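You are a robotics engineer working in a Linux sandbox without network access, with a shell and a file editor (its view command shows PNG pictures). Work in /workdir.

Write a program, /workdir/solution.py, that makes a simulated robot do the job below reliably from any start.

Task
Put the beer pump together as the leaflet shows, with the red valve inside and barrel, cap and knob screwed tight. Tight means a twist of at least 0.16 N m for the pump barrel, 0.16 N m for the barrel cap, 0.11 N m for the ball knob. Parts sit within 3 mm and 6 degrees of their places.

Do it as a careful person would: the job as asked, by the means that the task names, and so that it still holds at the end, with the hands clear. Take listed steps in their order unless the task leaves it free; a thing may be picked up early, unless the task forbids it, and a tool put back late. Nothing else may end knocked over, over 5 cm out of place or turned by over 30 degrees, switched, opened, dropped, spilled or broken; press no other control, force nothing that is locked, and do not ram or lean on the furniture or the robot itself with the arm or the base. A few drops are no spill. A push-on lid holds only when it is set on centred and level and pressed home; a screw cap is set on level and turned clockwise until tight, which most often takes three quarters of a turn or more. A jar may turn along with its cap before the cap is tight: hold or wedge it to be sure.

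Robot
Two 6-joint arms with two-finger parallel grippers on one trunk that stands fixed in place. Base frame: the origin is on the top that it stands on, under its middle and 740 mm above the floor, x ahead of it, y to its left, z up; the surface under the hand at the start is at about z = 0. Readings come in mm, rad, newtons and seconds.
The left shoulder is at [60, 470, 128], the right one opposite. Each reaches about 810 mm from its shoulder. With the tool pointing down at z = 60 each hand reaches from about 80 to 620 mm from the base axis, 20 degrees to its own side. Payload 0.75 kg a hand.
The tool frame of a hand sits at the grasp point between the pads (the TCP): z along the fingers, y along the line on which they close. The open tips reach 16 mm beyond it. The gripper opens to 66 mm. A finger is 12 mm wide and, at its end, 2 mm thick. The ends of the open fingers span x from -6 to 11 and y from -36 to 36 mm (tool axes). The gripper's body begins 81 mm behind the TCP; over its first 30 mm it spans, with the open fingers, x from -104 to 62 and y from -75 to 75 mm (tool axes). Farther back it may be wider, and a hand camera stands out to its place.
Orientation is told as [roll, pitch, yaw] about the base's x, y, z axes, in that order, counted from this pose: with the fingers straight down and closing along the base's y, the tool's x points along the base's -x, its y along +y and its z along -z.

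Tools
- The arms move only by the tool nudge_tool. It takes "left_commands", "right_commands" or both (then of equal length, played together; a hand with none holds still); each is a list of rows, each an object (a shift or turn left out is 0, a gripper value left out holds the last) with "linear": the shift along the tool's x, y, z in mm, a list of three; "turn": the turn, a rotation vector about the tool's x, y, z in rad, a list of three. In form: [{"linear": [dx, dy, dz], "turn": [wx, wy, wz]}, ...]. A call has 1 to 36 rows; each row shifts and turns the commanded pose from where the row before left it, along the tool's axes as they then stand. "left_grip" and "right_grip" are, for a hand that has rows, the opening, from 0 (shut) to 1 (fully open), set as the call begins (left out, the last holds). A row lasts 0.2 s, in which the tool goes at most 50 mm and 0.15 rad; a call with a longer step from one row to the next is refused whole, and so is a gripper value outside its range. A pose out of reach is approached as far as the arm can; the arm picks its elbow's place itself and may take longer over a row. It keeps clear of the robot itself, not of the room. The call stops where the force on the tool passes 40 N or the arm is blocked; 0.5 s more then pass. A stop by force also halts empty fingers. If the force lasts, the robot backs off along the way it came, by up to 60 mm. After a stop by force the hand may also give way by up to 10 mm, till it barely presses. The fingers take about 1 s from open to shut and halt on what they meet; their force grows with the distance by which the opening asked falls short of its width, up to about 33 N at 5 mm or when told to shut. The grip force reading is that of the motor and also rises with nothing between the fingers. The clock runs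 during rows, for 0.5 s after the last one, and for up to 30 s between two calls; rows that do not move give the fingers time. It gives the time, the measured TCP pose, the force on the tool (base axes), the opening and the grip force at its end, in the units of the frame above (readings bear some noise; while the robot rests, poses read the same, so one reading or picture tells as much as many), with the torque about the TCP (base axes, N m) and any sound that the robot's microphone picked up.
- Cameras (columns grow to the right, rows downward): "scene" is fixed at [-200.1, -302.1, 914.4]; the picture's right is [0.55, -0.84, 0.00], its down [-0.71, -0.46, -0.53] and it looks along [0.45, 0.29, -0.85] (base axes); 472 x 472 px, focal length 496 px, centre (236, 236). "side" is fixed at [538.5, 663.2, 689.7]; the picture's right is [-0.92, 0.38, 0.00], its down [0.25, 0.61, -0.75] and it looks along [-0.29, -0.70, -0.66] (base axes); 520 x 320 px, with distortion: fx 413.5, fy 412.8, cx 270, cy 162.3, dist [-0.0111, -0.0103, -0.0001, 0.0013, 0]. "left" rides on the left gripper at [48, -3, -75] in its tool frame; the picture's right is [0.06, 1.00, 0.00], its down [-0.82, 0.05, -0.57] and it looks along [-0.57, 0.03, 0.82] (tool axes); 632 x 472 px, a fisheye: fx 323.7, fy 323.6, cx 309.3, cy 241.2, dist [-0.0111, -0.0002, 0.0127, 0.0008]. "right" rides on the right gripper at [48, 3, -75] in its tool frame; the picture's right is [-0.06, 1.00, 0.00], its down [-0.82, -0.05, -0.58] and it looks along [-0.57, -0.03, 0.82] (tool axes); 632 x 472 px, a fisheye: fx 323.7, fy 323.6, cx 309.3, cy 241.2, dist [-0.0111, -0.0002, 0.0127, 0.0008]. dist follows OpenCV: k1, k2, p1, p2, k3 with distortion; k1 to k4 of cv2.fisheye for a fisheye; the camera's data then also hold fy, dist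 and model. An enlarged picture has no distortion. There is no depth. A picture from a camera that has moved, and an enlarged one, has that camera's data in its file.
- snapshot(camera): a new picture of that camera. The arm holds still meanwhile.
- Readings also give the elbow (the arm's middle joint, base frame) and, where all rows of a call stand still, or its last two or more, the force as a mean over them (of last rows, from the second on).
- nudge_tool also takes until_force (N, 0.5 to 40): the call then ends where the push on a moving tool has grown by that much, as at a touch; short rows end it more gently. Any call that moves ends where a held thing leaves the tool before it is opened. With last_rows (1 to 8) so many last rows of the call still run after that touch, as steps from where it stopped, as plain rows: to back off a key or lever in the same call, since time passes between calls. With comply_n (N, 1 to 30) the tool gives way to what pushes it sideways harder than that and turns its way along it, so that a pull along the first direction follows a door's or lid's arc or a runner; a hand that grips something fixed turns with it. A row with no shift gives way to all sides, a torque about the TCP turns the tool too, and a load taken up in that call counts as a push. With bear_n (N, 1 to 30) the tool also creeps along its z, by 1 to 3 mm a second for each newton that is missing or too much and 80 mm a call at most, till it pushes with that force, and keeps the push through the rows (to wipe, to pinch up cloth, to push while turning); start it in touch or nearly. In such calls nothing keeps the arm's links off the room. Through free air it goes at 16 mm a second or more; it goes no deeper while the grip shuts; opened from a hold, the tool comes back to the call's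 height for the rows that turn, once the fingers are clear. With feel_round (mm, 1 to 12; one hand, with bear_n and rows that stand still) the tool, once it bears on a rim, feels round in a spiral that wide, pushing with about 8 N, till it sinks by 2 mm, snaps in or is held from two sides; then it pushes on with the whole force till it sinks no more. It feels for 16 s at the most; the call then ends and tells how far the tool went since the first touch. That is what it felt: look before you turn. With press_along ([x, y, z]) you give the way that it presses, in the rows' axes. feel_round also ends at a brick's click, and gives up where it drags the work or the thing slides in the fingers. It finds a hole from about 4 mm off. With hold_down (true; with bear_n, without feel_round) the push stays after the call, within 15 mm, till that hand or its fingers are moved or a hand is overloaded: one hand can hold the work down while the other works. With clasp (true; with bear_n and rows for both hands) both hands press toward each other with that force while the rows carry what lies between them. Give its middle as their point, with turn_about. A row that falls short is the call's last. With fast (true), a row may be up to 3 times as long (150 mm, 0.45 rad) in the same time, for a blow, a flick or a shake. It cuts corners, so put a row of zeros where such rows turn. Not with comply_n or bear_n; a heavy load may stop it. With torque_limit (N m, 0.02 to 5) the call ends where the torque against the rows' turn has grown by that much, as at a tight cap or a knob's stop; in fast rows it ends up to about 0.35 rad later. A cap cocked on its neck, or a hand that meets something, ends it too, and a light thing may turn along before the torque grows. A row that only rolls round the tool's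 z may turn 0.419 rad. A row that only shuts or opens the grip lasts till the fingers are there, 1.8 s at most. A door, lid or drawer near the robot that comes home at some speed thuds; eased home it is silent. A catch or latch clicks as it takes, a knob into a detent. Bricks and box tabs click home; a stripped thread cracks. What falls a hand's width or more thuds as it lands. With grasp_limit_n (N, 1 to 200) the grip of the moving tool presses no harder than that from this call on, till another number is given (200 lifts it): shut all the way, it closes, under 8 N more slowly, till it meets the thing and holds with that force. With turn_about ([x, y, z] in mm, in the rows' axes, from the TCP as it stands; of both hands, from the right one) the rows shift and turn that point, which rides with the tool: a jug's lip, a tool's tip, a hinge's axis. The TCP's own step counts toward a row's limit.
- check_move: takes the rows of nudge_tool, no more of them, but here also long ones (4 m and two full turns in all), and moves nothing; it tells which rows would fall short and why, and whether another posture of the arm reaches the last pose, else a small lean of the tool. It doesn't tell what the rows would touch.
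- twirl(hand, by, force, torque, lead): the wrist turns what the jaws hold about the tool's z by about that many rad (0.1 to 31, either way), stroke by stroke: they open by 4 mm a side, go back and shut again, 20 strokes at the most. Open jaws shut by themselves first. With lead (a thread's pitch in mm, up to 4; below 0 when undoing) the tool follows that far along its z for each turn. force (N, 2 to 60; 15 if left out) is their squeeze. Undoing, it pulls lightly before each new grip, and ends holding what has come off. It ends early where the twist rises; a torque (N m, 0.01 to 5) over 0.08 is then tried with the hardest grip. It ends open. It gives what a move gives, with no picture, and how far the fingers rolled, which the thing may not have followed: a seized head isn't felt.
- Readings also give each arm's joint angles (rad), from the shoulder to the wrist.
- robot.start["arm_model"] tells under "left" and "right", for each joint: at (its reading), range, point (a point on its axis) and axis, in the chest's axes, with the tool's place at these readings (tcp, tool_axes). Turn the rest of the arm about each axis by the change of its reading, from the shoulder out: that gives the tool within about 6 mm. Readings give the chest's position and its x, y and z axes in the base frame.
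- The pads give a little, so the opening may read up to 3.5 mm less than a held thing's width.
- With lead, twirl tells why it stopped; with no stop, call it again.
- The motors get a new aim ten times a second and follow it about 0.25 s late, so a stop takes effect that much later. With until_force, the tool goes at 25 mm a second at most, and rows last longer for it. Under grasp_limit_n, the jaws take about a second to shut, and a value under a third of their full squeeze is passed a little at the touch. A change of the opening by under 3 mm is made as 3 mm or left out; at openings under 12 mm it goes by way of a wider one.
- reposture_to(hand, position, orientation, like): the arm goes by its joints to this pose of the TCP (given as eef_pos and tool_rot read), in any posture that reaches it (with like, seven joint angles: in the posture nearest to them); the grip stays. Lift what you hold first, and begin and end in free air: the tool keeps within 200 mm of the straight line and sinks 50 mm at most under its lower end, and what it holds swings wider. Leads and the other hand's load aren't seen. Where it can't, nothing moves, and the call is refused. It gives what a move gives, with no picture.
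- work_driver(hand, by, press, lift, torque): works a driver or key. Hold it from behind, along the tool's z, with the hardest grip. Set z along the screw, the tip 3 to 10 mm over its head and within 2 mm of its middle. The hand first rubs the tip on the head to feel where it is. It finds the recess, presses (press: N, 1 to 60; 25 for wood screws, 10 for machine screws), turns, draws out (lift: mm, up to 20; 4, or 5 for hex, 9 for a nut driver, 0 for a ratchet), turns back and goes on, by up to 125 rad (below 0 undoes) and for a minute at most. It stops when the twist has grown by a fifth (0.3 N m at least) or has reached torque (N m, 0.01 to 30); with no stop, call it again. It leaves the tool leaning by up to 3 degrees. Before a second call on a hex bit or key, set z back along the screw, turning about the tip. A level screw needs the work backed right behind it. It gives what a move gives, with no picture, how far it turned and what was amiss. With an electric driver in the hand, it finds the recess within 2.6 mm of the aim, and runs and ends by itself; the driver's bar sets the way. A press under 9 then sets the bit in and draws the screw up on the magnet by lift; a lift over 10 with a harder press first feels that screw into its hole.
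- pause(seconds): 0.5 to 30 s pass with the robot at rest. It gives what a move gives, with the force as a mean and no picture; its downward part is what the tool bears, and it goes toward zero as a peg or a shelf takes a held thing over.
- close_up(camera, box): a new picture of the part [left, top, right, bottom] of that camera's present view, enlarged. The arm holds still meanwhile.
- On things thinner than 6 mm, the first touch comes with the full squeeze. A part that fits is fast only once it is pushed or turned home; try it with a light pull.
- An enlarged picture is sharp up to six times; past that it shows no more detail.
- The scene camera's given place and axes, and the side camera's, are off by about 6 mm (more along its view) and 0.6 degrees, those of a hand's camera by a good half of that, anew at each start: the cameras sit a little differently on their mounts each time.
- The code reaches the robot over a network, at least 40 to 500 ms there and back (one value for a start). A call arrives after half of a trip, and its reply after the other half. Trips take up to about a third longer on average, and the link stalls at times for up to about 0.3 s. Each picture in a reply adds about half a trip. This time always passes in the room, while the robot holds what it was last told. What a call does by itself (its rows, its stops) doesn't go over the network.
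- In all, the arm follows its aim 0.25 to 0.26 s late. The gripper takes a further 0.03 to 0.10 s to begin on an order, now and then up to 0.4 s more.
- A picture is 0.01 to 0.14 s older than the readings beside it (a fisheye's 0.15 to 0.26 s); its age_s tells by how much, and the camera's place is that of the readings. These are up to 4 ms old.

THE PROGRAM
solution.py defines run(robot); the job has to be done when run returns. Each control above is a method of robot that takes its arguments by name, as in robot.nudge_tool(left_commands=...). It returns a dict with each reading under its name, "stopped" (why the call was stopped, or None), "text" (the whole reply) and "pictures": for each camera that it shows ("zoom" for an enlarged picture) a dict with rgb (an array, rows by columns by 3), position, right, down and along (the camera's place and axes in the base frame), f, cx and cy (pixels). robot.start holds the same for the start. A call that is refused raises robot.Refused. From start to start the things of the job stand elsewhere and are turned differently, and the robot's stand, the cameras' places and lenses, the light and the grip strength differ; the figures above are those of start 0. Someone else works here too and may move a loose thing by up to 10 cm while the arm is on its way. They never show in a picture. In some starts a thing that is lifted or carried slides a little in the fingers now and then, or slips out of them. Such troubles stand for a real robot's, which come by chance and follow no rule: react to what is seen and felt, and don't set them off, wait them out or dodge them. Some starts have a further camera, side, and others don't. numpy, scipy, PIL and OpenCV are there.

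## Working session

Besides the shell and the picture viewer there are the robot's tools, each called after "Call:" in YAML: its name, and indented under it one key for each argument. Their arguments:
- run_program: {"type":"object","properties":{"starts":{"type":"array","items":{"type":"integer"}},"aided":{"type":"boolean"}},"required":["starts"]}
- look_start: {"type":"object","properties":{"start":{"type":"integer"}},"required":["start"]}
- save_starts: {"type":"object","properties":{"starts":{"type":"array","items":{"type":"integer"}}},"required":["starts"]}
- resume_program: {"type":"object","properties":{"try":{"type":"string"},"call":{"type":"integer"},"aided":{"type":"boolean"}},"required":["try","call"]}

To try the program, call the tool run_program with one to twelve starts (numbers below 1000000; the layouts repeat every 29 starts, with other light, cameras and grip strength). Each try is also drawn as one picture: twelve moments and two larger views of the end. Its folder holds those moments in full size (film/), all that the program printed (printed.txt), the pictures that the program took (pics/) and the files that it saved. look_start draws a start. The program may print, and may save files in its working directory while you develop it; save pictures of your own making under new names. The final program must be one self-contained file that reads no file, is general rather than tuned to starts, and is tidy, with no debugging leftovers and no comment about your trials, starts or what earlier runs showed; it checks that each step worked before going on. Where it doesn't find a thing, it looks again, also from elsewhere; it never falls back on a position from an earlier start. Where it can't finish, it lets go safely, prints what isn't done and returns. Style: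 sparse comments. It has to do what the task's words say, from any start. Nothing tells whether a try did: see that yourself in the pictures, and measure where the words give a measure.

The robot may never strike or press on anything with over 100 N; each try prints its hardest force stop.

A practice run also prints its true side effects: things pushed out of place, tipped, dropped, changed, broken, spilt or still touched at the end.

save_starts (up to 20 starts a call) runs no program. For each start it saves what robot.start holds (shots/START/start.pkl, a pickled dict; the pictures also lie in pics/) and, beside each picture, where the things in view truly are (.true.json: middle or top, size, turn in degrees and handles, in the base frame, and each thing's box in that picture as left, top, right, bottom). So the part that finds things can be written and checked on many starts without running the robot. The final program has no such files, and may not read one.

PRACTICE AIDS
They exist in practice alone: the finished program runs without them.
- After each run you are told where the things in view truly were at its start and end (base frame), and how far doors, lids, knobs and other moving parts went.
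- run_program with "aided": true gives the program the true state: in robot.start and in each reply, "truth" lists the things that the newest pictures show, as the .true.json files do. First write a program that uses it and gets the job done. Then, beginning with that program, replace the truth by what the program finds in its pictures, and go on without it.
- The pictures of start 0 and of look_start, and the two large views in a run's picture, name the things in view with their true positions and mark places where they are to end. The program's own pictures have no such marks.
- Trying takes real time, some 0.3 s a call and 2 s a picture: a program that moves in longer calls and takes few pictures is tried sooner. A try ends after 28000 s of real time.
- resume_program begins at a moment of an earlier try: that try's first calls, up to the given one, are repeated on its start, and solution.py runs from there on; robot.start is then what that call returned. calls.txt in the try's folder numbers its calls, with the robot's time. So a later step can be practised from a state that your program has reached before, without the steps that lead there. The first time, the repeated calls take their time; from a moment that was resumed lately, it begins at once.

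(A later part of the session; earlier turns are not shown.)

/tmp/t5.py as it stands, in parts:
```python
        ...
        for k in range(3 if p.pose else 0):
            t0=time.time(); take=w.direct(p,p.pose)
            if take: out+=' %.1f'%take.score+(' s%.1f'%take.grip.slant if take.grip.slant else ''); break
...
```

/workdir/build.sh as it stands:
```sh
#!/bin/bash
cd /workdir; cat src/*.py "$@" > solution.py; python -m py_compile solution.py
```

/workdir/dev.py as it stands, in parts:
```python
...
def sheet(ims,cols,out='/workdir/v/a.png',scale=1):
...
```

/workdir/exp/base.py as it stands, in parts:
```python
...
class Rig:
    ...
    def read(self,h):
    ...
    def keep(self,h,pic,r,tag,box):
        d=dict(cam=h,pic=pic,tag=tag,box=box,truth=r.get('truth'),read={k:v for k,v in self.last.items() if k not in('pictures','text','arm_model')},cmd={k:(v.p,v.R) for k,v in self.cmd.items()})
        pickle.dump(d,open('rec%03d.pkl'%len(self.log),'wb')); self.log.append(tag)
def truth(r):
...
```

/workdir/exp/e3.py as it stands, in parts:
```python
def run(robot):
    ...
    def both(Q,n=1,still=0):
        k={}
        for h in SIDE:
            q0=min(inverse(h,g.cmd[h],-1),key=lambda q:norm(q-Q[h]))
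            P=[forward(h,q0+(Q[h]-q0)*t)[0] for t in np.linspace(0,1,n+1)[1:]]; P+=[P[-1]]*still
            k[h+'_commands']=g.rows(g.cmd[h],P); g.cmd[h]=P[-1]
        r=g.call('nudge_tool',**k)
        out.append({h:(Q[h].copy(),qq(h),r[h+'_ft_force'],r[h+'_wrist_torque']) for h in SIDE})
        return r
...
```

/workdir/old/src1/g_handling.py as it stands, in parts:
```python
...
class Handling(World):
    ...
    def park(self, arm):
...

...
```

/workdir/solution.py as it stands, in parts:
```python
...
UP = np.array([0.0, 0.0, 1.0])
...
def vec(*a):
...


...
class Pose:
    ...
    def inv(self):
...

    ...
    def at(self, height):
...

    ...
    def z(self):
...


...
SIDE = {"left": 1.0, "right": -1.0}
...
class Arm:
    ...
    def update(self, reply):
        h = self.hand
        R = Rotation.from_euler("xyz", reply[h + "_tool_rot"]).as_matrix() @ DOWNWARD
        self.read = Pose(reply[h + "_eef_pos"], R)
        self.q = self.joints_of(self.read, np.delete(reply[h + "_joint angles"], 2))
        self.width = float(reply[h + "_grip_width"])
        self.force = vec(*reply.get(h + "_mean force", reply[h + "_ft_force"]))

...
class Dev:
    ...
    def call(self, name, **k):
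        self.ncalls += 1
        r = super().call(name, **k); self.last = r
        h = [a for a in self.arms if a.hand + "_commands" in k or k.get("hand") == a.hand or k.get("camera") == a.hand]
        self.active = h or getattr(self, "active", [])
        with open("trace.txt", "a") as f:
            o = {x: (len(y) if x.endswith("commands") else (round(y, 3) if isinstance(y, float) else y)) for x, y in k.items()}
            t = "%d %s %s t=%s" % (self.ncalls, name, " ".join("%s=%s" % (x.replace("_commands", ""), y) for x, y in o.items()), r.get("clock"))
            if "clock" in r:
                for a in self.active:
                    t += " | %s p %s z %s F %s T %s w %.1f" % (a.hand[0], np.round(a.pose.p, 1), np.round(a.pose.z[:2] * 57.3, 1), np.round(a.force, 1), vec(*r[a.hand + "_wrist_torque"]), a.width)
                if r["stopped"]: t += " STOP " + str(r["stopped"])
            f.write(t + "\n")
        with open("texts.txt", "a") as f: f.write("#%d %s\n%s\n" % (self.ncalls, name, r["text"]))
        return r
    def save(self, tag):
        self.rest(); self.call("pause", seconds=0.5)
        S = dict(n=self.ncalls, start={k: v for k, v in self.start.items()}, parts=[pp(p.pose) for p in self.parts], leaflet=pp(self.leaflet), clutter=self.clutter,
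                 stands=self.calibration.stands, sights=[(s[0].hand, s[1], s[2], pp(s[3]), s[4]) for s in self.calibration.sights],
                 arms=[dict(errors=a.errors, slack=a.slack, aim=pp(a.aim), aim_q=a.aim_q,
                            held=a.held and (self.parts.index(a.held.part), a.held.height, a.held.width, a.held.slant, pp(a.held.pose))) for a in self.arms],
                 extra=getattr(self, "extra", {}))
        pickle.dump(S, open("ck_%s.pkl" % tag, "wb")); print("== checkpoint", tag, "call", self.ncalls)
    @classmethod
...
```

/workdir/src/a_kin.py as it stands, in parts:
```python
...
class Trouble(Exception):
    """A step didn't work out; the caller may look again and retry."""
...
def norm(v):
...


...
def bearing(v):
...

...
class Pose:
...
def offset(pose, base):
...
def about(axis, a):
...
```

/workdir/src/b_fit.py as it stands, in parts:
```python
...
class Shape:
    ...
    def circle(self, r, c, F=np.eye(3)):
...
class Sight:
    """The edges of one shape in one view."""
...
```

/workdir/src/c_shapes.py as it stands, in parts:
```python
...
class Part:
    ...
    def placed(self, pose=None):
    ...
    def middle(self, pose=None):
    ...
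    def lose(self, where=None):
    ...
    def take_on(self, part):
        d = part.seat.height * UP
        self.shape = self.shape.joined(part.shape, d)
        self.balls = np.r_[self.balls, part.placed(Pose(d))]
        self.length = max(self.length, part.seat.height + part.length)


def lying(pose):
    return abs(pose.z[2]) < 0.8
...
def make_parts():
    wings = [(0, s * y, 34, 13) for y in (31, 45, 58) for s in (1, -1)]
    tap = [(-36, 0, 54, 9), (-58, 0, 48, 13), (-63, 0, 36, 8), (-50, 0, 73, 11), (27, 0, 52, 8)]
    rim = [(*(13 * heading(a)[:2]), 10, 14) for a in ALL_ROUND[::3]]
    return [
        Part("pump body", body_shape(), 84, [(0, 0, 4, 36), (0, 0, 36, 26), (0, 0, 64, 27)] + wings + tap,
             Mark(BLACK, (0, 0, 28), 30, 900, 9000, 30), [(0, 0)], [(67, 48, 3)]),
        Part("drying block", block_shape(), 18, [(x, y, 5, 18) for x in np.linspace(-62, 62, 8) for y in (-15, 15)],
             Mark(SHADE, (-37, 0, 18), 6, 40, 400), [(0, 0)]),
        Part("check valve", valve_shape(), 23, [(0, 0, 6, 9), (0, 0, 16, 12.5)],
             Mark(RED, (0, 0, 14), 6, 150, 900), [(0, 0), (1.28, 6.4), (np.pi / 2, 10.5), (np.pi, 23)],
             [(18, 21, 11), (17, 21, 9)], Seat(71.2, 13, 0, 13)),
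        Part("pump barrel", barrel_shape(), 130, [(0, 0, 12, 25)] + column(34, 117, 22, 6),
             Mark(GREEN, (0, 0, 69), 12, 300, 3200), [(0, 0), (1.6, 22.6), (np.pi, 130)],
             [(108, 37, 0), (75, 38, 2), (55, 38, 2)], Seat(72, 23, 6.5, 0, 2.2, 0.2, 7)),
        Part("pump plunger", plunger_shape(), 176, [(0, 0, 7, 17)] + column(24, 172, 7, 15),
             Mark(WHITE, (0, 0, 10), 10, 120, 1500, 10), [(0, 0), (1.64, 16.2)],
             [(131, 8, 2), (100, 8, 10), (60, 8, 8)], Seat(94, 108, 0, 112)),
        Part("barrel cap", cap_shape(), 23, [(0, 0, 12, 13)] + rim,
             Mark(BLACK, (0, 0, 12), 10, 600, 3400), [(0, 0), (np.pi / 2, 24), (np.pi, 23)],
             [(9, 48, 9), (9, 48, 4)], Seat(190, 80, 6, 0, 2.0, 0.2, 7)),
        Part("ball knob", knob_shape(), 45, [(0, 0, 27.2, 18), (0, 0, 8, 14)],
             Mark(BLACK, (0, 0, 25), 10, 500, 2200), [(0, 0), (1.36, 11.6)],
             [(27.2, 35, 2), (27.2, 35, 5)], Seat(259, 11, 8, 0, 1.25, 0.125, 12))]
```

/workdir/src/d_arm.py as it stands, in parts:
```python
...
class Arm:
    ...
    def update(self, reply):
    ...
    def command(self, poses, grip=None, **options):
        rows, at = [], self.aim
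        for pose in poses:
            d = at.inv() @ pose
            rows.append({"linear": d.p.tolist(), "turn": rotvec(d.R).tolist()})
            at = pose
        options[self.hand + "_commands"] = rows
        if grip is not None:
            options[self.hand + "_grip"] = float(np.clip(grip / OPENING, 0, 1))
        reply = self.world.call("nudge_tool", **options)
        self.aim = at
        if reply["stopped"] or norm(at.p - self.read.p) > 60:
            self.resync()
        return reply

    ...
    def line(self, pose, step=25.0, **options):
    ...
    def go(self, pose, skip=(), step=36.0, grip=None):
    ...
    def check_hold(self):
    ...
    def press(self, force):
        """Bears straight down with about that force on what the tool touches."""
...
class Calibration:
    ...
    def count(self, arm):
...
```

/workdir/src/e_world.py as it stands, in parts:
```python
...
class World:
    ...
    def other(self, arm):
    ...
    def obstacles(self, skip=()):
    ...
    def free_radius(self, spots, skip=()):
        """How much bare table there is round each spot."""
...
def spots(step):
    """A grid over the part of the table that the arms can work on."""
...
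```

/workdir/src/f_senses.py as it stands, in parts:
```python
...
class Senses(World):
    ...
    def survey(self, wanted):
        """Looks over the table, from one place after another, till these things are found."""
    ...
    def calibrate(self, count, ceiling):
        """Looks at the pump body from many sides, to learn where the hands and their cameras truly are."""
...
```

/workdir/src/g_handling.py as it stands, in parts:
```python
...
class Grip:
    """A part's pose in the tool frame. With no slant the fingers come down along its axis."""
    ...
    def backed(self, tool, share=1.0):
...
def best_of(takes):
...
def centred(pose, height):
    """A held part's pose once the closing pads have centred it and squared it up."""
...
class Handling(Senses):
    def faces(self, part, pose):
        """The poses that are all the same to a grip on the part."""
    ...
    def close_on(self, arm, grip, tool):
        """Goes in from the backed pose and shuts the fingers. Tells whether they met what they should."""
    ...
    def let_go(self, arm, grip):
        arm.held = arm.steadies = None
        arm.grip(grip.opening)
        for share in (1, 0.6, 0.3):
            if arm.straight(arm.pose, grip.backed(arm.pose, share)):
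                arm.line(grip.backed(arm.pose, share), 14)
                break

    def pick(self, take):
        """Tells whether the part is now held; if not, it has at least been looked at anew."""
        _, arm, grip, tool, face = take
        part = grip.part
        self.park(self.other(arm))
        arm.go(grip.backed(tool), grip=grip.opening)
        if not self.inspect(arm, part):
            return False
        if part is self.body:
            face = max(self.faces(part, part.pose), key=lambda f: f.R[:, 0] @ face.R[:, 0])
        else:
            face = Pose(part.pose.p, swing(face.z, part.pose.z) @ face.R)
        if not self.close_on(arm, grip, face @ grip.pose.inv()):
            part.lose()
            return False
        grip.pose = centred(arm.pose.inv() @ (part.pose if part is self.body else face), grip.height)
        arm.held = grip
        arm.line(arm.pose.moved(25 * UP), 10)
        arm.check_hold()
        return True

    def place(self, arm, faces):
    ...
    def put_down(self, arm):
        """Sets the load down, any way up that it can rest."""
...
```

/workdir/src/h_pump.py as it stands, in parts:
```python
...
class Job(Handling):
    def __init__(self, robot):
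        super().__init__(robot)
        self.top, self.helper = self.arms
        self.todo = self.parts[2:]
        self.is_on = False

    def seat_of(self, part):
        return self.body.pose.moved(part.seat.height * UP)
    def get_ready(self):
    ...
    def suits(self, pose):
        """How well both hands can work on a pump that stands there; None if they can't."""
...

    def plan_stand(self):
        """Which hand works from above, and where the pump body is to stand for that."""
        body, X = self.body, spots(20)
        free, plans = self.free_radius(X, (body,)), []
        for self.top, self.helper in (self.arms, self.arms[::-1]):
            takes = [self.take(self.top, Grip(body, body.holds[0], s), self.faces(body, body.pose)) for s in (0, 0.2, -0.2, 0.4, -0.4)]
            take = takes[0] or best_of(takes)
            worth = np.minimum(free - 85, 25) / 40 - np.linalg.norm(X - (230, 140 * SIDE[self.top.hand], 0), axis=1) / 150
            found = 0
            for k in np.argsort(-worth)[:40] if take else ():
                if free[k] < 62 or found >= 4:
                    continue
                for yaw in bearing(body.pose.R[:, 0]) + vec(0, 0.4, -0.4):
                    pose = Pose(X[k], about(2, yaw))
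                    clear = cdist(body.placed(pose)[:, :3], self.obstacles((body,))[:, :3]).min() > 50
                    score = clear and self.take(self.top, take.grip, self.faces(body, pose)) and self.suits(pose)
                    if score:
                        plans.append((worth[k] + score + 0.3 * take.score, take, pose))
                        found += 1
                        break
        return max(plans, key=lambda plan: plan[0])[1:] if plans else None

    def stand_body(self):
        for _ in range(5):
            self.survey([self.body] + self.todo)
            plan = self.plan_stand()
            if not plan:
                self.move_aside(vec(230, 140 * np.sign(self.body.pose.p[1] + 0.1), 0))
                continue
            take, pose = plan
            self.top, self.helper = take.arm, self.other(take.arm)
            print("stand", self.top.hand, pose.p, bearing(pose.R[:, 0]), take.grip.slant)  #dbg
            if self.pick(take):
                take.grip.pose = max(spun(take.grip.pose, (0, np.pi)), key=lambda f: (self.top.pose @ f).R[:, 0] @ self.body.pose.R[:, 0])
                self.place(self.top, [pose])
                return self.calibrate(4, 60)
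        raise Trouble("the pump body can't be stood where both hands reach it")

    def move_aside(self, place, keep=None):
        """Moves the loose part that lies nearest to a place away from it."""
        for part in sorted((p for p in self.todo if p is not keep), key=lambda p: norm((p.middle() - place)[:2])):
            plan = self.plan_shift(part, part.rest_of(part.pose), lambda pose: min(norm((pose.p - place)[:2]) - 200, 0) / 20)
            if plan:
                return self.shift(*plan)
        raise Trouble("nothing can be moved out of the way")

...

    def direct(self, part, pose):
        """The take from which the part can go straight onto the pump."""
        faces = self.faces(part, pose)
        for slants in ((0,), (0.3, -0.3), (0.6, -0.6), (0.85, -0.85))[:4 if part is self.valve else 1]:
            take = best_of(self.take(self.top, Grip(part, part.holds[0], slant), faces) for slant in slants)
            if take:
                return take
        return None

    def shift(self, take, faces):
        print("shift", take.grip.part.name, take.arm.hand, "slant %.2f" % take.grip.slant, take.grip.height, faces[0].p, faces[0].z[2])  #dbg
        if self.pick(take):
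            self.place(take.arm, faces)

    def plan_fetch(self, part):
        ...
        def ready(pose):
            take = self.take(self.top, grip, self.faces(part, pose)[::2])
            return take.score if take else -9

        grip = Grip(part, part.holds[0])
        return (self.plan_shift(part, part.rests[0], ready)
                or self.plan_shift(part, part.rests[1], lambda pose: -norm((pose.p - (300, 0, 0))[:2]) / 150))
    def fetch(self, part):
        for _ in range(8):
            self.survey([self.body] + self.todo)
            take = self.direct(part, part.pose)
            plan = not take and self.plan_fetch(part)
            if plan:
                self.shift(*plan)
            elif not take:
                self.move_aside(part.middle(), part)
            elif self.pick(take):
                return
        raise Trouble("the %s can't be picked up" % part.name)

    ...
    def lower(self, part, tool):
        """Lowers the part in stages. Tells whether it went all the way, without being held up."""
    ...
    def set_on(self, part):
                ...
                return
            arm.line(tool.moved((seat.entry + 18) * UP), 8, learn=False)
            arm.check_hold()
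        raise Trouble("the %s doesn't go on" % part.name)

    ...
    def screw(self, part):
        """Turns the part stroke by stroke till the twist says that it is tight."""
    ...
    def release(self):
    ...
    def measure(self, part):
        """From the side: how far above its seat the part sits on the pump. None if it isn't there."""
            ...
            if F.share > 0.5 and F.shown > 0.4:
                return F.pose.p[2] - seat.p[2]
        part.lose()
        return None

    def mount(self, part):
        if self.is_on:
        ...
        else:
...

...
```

```bash
cd /workdir && python - <<'E'
s=open('src/c_shapes.py').read()
s=s.replace("[(18, 21, 11), (17, 21, 9)]","[(18, 21, 11), (16, 21, 14)]")
s=s.replace("[(0, 0), (1.28, 6.4), (np.pi / 2, 10.5), (np.pi, 23)]","[(0, 0), (np.pi / 2, 10.5), (1.28, 6.4), (np.pi, 23)]")
s=s.replace('''        self.length = max(self.length, part.seat.height + part.length)
''','''        self.length = max(self.length, part.seat.height + part.length)
        if self.length > 150:
            self.holds = [(150, 38, 2)]
''')
open('src/c_shapes.py','w').write(s)

s=open('src/g_handling.py').read()
a=s.index('        if not self.close_on(arm, grip, face @ grip.pose.inv()):'); b=s.index('        arm.line(arm.pose.moved(25 * UP), 10)')
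s=s[:a]+'''        if not self.grasp(arm, grip, face):
            part.lose()
            return False
'''+s[b:]
s=s.replace('''    def pick(self, take):''','''    def grasp(self, arm, grip, face):
        if self.close_on(arm, grip, face @ grip.pose.inv()):
            grip.pose = centred(arm.pose.inv() @ (grip.part.pose if grip.part is self.body else face), grip.height)
            arm.held = grip
        return bool(arm.held)

    def pick(self, take):''')
open('src/g_handling.py','w').write(s)

s=open('src/h_pump.py').read()
a=s.index('    def plan_stand'); b=s.index('    def move_aside')
s=s[:a]+'''    def plan_stand(self):
        """Which hand works from above, and where the pump body is to stand for that."""
        body, X, plans = self.body, spots(20), []
        free, others = self.free_radius(X, (body,)), self.obstacles((body,))
        for self.top, self.helper in (self.arms, self.arms[::-1]):
            take = self.take_body()
            worth = np.minimum(free - 85, 25) / 40 - np.linalg.norm(X - (230, 140 * SIDE[self.top.hand], 0), axis=1) / 150
            worth += 0.6 * any(self.direct(part) for part in self.todo if part is self.plunger)
            poses = [Pose(X[k], about(2, yaw) @ body.pose.R) for k in np.argsort(-worth)[:40] if take and free[k] > 62
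                     for yaw in (0, 0.4, -0.4)]
            found = []
            for pose in poses:
                balls = body.placed(pose)
                clear = np.all(cdist(balls[:, :3], others[:, :3]) - balls[:, 3:] - others[:, 3] > 15)
                score = clear and self.take(self.top, take.grip, [pose @ body.pose.inv() @ take.face]) and self.suits(pose)
                if score:
                    found.append((score + worth[np.argmin(cdist([pose.p], X))] + 0.3 * take.score, take, pose))
                if len(found) > 5:
                    break
            plans += found
        return max(plans, key=lambda plan: plan[0])[1:] if plans else None

    def take_body(self):
        for slant in (0, 0.2, 0.4, 0.8, 1.1):
            grips = [Grip(self.body, self.body.holds[0], s * slant) for s in (1, -1)]
            take = best_of(self.take(self.top, grip, self.faces(self.body, self.body.pose)) for grip in grips)
            if take:
                return take
        return None

    def stand_body(self):
        for _ in range(5):
            self.survey([self.body] + self.todo)
            plan = self.plan_stand()
            if not plan:
                self.move_aside(vec(230, 140 * np.sign(self.body.pose.p[1] + 0.1), 0))
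                continue
            take, pose = plan
            self.top, self.helper = take.arm, self.other(take.arm)
            print("stand", self.top.hand, pose.p, bearing(pose.R[:, 0]), take.grip.slant)  #dbg
            if self.pick(take):
                self.place(self.top, [pose])
                self.calibrate(4, 60)
                self.stand = self.body.pose
                return
        raise Trouble("the pump body can't be stood where both hands reach it")

'''+s[b:]
a=s.index('    def direct('); b=s.index('    def shift(')
s=s[:a]+'''    def direct(self, part, pose=None):
        """The take from which the part can go straight onto the pump."""
        return self.take(self.top, Grip(part, part.holds[0]), self.faces(part, pose or part.pose))

'''+s[b:]
s=s.replace('''            take = self.take(self.top, grip, self.faces(part, pose)[::2])
            return take.score if take else -9

        grip = Grip(part, part.holds[0])
''','''            take = self.direct(part, pose)
            return take.score if take else -9

''')
s=s.replace("take = self.direct(part, part.pose)\n            plan","take = self.direct(part)\n            plan")
s=s.replace("        self.is_on = False\n\n    def seat_of","        self.stand, self.is_on = None, False\n\n    def seat_of")
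s=s.replace('''                return F.pose.p[2] - seat.p[2]
''','''                part.pose = seat.moved((F.pose.p - seat.p) * UP)
                return F.pose.p[2] - seat.p[2]
''')
a=s.index('    def mount(')
s=s[:a]+'''    def take_again(self, part):
        """Grips a part that is on the pump already; takes it off if it hasn't gone on as far as it should."""
        arm = self.top
        self.park(self.helper)
        take = self.take(arm, Grip(part, part.holds[0]), self.faces(part, part.pose), (self.body,))
        if take:
            arm.go(take.grip.backed(take.tool), grip=take.grip.opening)
        if not take or not self.grasp(arm, take.grip, take.face):
            raise Trouble("the %s can't be gripped on the pump" % part.name)
        if self.rise(part) > part.seat.start + 2.8:
            self.lift_off(part)

    def lift_off(self, part):
        self.is_on = False
        self.top.line(self.top.pose.moved(max(part.seat.entry + 18 - self.rise(part), 0) * UP), 8, learn=False)
        self.top.check_hold()

    def mount(self, part):
        if not self.is_on:
            self.fetch(part)
        elif part.seat.pitch or part.pose.p[2] > part.seat.height + 2.8:
            self.take_again(part)
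        if not self.is_on:
            self.set_on(part)
        if part.seat.pitch:
            self.screw(part)
        part.pose = self.seat_of(part)
        self.release()
        rise = self.measure(part)
        if rise is None or rise > 2.8:
            raise Trouble("the %s doesn't sit in its place" % part.name)
        self.body.take_on(part)
        self.todo.remove(part)
        part.pose, self.is_on = None, False
        print("The %s is in place." % part.name)

    # ---- the whole job

    def stand_clear(self):
        """Lets go of everything without dropping it, and draws both hands back."""
        self.ceiling, self.reserved = 0, self.reserved[:0]
        if self.is_on and self.top.held:
            self.top.press(0)
            self.top.held.part.pose = self.top.pose @ self.top.held.pose
            self.release()
        for arm in self.arms:
            if arm.steadies:
                self.let_go(arm, arm.steadies)
        for arm in self.arms:
            if arm.held:
                self.put_down(arm)
        for arm in sorted(self.arms, key=lambda arm: -arm.pose.p[2]):
            self.park(arm)

    def take_stock(self):
        """After trouble: finds the pump again, and whether the part in hand has stayed on it."""
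        if not self.stand or not self.todo:
            return
        part, suspect = self.todo[0], self.is_on
        if self.is_on:
            part.lose()
        self.survey([self.body])
        self.calibrate(2, 60)
        if suspect or (not part.pose and norm((part.last_seen - self.body.pose.p)[:2]) < 60):
            self.is_on = self.measure(part) is not None

    def work(self):
        self.take_stock()
        self.get_ready()
        moved = not self.stand or np.abs(offset(self.body.pose, self.stand) / (20, 20, 20, 1, 1, 0.3)).max() > 1
        if not self.is_on and moved and not (self.stand and self.suits(self.body.pose)):
            self.stand_body()
        while self.todo:
            self.mount(self.todo[0])


def run(robot):
    job, troubles = Job(robot), []
    while job.todo and troubles.count(len(job.todo)) < 4:
        for step in job.work, job.stand_clear:
            try:
                step()
            except Exception as trouble:
                __import__("traceback").print_exc(limit=-1 if isinstance(trouble, Trouble) else None)  #dbg
                print("Trouble: %s." % trouble)
                troubles += [len(job.todo)] * (step == job.work)
    for part in job.todo:
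        print("Not done: the %s isn't fitted." % part.name)
'''
s=s.replace('''            arm.line(tool.moved((seat.entry + 18) * UP), 8, learn=False)
            arm.check_hold()
        raise''','''            self.lift_off(part)
        raise''')
open('src/h_pump.py','w').write(s)
E
cat > exp/aid.py <<'E'

import pickle, time, os
np.set_printoptions(precision=2, suppress=True, linewidth=200)
N = dict(calls=0, pics=0, view=None, fits=[])
_print = print
def print(*a, **k):
    _print(*a, **k)
    with open("trace.txt", "a") as f: _print("   >>", *a, file=f)
def flush_view():
    v = N["view"]
    if v is None: return
    im = (255 * (v.rgb[..., ::-1] / 255.) ** .8).astype(np.uint8).copy(); best = {}
    for view, shape, F in N["fits"]:
        k = id(shape.rings)
        if k not in best or F.score > best[k][2].score: best[k] = (view, shape, F)
    txt = "%d c%d %s" % (N["pics"], N["at"], v.arm.hand[0])
    for view, shape, F in best.values():
        if F.share > 0.2:
            s = Sight(view, shape, F.pose)
            for p, k, ok in zip(s.px, s.known, s.seen):
                if ok: cv2.circle(im, tuple(int(x) for x in np.round(p * 16)), 16, ((0, 255, 255) if k else (255, 80, 0)) if F.share > .5 else (0, 0, 255), -1, cv2.LINE_AA, 4)
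        txt += " %.2f" % F.share
    cv2.putText(im, txt, (5, 22), 0, 0.7, (0, 0, 0), 4); cv2.putText(im, txt, (5, 22), 0, 0.7, (255, 255, 255), 2)
    cv2.imwrite("ov%03d.jpg" % N["pics"], im)
    d = dict(pic=N["pic"], hand=v.arm.hand, q=v.q, at=(v.at.p, v.at.R), front=v.front.astype(np.float32), errors=N["errors"], width=N["width"],
             fits=[(pp(view.at), len(shape.rings), shape.floor, pp(F.pose), F.share) for view, shape, F in best.values()])
    pickle.dump(d, open("rec%03d.pkl" % N["pics"], "wb"))
    N["view"], N["fits"] = None, []
_view_of, _fit, _call = Arm.view_of, fit, World.call
def view_of(self, pic):
    flush_view(); v = _view_of(self, pic)
    N.update(view=v, pic=pic, pics=N["pics"] + 1, at=N["calls"], errors=self.errors.copy(), width=self.width)
    return v
def fit(view, shape, *a, **k):
    F = _fit(view, shape, *a, **k)
    if N["view"] is not None and view.rgb is N["view"].rgb: N["fits"].append((view, shape, F))
    return F
def call(self, name, **k):
    r = _call(self, name, **k); N["calls"] += 1
    h = [a for a in self.arms if a.hand + "_commands" in k or k.get("camera") == a.hand]
    self.active = h or getattr(self, "active", [])
    o = {x: (len(y) if x.endswith("commands") else (round(y, 3) if isinstance(y, float) else y)) for x, y in k.items()}
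    t = "%d %s %s t=%s" % (N["calls"], name[:5], " ".join("%s=%s" % (x.replace("_commands", ""), y) for x, y in o.items()), r.get("clock"))
    if "clock" in r:
        for a in self.active:
            t += " | %s p %s z %s F %s tw %.2f q6 %.2f w %.1f" % (a.hand[0], np.round(a.pose.p, 1), np.round(a.pose.z[:2] * 57.3, 1), np.round(r.get(a.hand + "_mean force", r[a.hand + "_ft_force"]), 1), a.twist, a.q[5], a.width)
        if r["stopped"]:
            t += " STOP " + str(r["stopped"])
            if "torque" not in r["stopped"]: _print("  STOP", N["calls"], r["stopped"][:90])
        snd = [l for l in r["text"].split("\n") if "sound" in l.lower() or "heard" in l.lower()]
        if snd: print("  SOUND", N["calls"], snd)
    else: t += " pic %d" % (N["pics"] + 1)
    self.last = r
    with open("trace.txt", "a") as f: f.write(t + "\n")
    return r
Arm.view_of, World.call = view_of, call
def pp(p): return None if p is None else (p.p, p.R)
def up(p): return None if p is None else Pose(*p)
def save(w, tag):
    w.call("pause", seconds=0.5)
    S = dict(n=N["calls"], start=dict(w.start), parts=[pp(p.pose) for p in w.parts], leaflet=pp(w.leaflet), todo=len(w.todo), top=w.top.hand, stand=pp(w.stand), is_on=w.is_on,
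             stands=w.calibration.stands, sights=[(s[0].hand, s[1], s[2], pp(s[3]), s[4]) for s in w.calibration.sights],
             arms=[dict(errors=a.errors, slack=a.slack, aim=pp(a.aim), **{n: g and (w.parts.index(g.part), g.height, g.width, g.slant, pp(g.pose)) for n, g in (("held", a.held), ("steadies", a.steadies))}) for a in w.arms])
    pickle.dump(S, open("ck_%s.pkl" % tag, "wb")); print("== ck", tag, "call", N["calls"], "pics", N["pics"], "cpu %.0f" % time.process_time())
def load(robot, f):
    S = pickle.load(open(f, "rb")); now = robot.start
    class R:
        start = S["start"]; Refused = robot.Refused
        def __getattr__(s, n): return getattr(robot, n)
    w = _Job(R()); N["calls"] = S["n"]; w.doubt = 0; w.overviews = []
    while len(w.todo) > S["todo"]: w.body.take_on(w.todo.pop(0))
    for p, x in zip(w.parts, S["parts"]): p.pose = up(x)
    w.leaflet, w.stand, w.is_on = up(S["leaflet"]), up(S["stand"]), S["is_on"]
    A = {a.hand: a for a in w.arms}; w.top = A[S["top"]]; w.helper = w.other(w.top)
    w.calibration.stands = S["stands"]; w.calibration.sights = [(A[s[0]], s[1], s[2], up(s[3]), s[4]) for s in S["sights"]]
    for a, d in zip(w.arms, S["arms"]):
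        a.update(now); a.errors, a.slack, a.aim = d["errors"], d["slack"], up(d["aim"])
        for n in ("held", "steadies"):
            if d[n]:
                i, h, wd, sl, ps = d[n]; g = Grip(w.parts[i], (h, wd, 0), sl); g.pose = up(ps); setattr(a, n, g)
    return w
_Job = Job
def hook(name, tag):
    f = getattr(_Job, name)
    def g(self, *a):
        save(self, tag(self, *a)); return f(self, *a)
    setattr(_Job, name, g)
hook("mount", lambda w, p: p.name.split()[1])
hook("screw", lambda w, p: p.name.split()[1] + "_on")
def stand_body(self, f=_Job.stand_body):
    print("found", [(p.name.split()[1], p.pose and p.middle().round().tolist()) for p in self.parts], self.leaflet and (self.leaflet.p[:2], round(np.degrees(bearing(self.leaflet.R[:, 0])) - 90)))
    save(self, "stand"); f(self)
_Job.stand_body = stand_body
_run = run
def run(robot):
    try: _run(robot)
    finally: flush_view(); print("END calls", N["calls"], "pics", N["pics"], "cpu %.0f" % time.process_time())
E
cat > ov.py <<'E'
exec(open('/workdir/dev.py').read())
d=sorted(glob.glob('/workdir/runs/'+sys.argv[1]+'*'))[0]
idx=eval('np.r_['+sys.argv[2]+']'); sc=float(sys.argv[3]) if len(sys.argv)>3 else .5
ims=[cv2.imread(f'{d}/ov{i:03d}.jpg') for i in idx if os.path.exists(f'{d}/ov{i:03d}.jpg')]
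sheet(ims,min(len(ims),int(1900/(632*sc))),scale=sc)
E
export OMP_NUM_THREADS=1 OPENBLAS_NUM_THREADS=1; sed -i 's/w.direct(p,p.pose)/w.direct(p)/' /tmp/t5.py; python /tmp/t5.py "[0,18,27]" > /tmp/o1 2>&1 & python /tmp/t5.py "[2,10,14]" > /tmp/o2 2>&1; wait; cat /tmp/o1 /tmp/o2; ./build.sh exp/aid.py
```

```text
0 l [310.  50.]>[210. 140.] yaw 0.4 s0.0 free 105 (7s) | valve 0.8 | barrel [r s1.3 1.5 6s] 1.6 h1.3/16/1.0 | plunger 1.5 | cap [r s-0.1 1.4 4s] 1.3 h1.1/38/-1.4 | knob [r s0.7 1.4 7s] 1.6 h1.2/8/-1.5
18 l [260. 100.]>[250. 140.] yaw 0.4 s0.0 free 108 (7s) | valve [l s2.4 1.3 lay 1s] [l s1.6 1.6 lay 26s] [l s1.0 1.5 5s] | barrel [r s1.0 1.5 5s] 1.6 h1.3/16/1.0 | plunger 1.6 | cap [r s-0.1 1.4 4s] 1.4 h1.1/38/-1.4 | knob [r s0.7 1.5 9s] 1.6 h1.2/8/-1.5
27 l [260.   0.]>[170.  80.] yaw 0.4 s0.0 free 104 (46s) | valve 1.6 | barrel [r s1.1 1.5 8s] 1.6 h1.3/16/1.0 | plunger 1.4 | cap [r s-0.1 1.4 4s] 1.4 h1.1/38/-1.4 | knob [r s0.7 1.5 9s] 1.6 h1.2/8/-1.5
2 l [260.   0.]>[ 70. 180.] yaw 0.4 s0.0 free 116 (25s) | valve 1.6 | barrel [r s1.3 1.3 4s] 1.6 h1.0/16/1.1 | plunger 1.6 | cap [r s-0.1 1.4 2s] 1.4 h1.1/38/-1.4 | knob [r s0.7 1.5 5s] 1.6 h1.2/8/-1.5
10 r [310.  50.]>[ 230. -140.] yaw -0.4 s0.2 free 175 (7s) | valve [l s0.0 1.6 7s] 1.6 | barrel [l s1.0 1.5 6s] 1.6 h1.4/16/-0.8 | plunger [l s0.0 1.6 7s] 1.6 | cap 1.4 h1.1/38/-1.4 | knob [l s0.8 1.3 6s] 1.6 h1.2/8/-1.5
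14 l [260. 100.]>[ 50. 220.] yaw 0.4 s0.0 free 89 (2s) | valve 1.6 | barrel [l s1.2 1.5 7s] 1.6 h1.0/16/0.9 | plunger 1.6 | cap [r s-0.1 1.4 4s] 1.4 h1.1/38/-1.4 | knob [r s0.8 1.3 8s] 1.6 h1.2/8/-1.5
```

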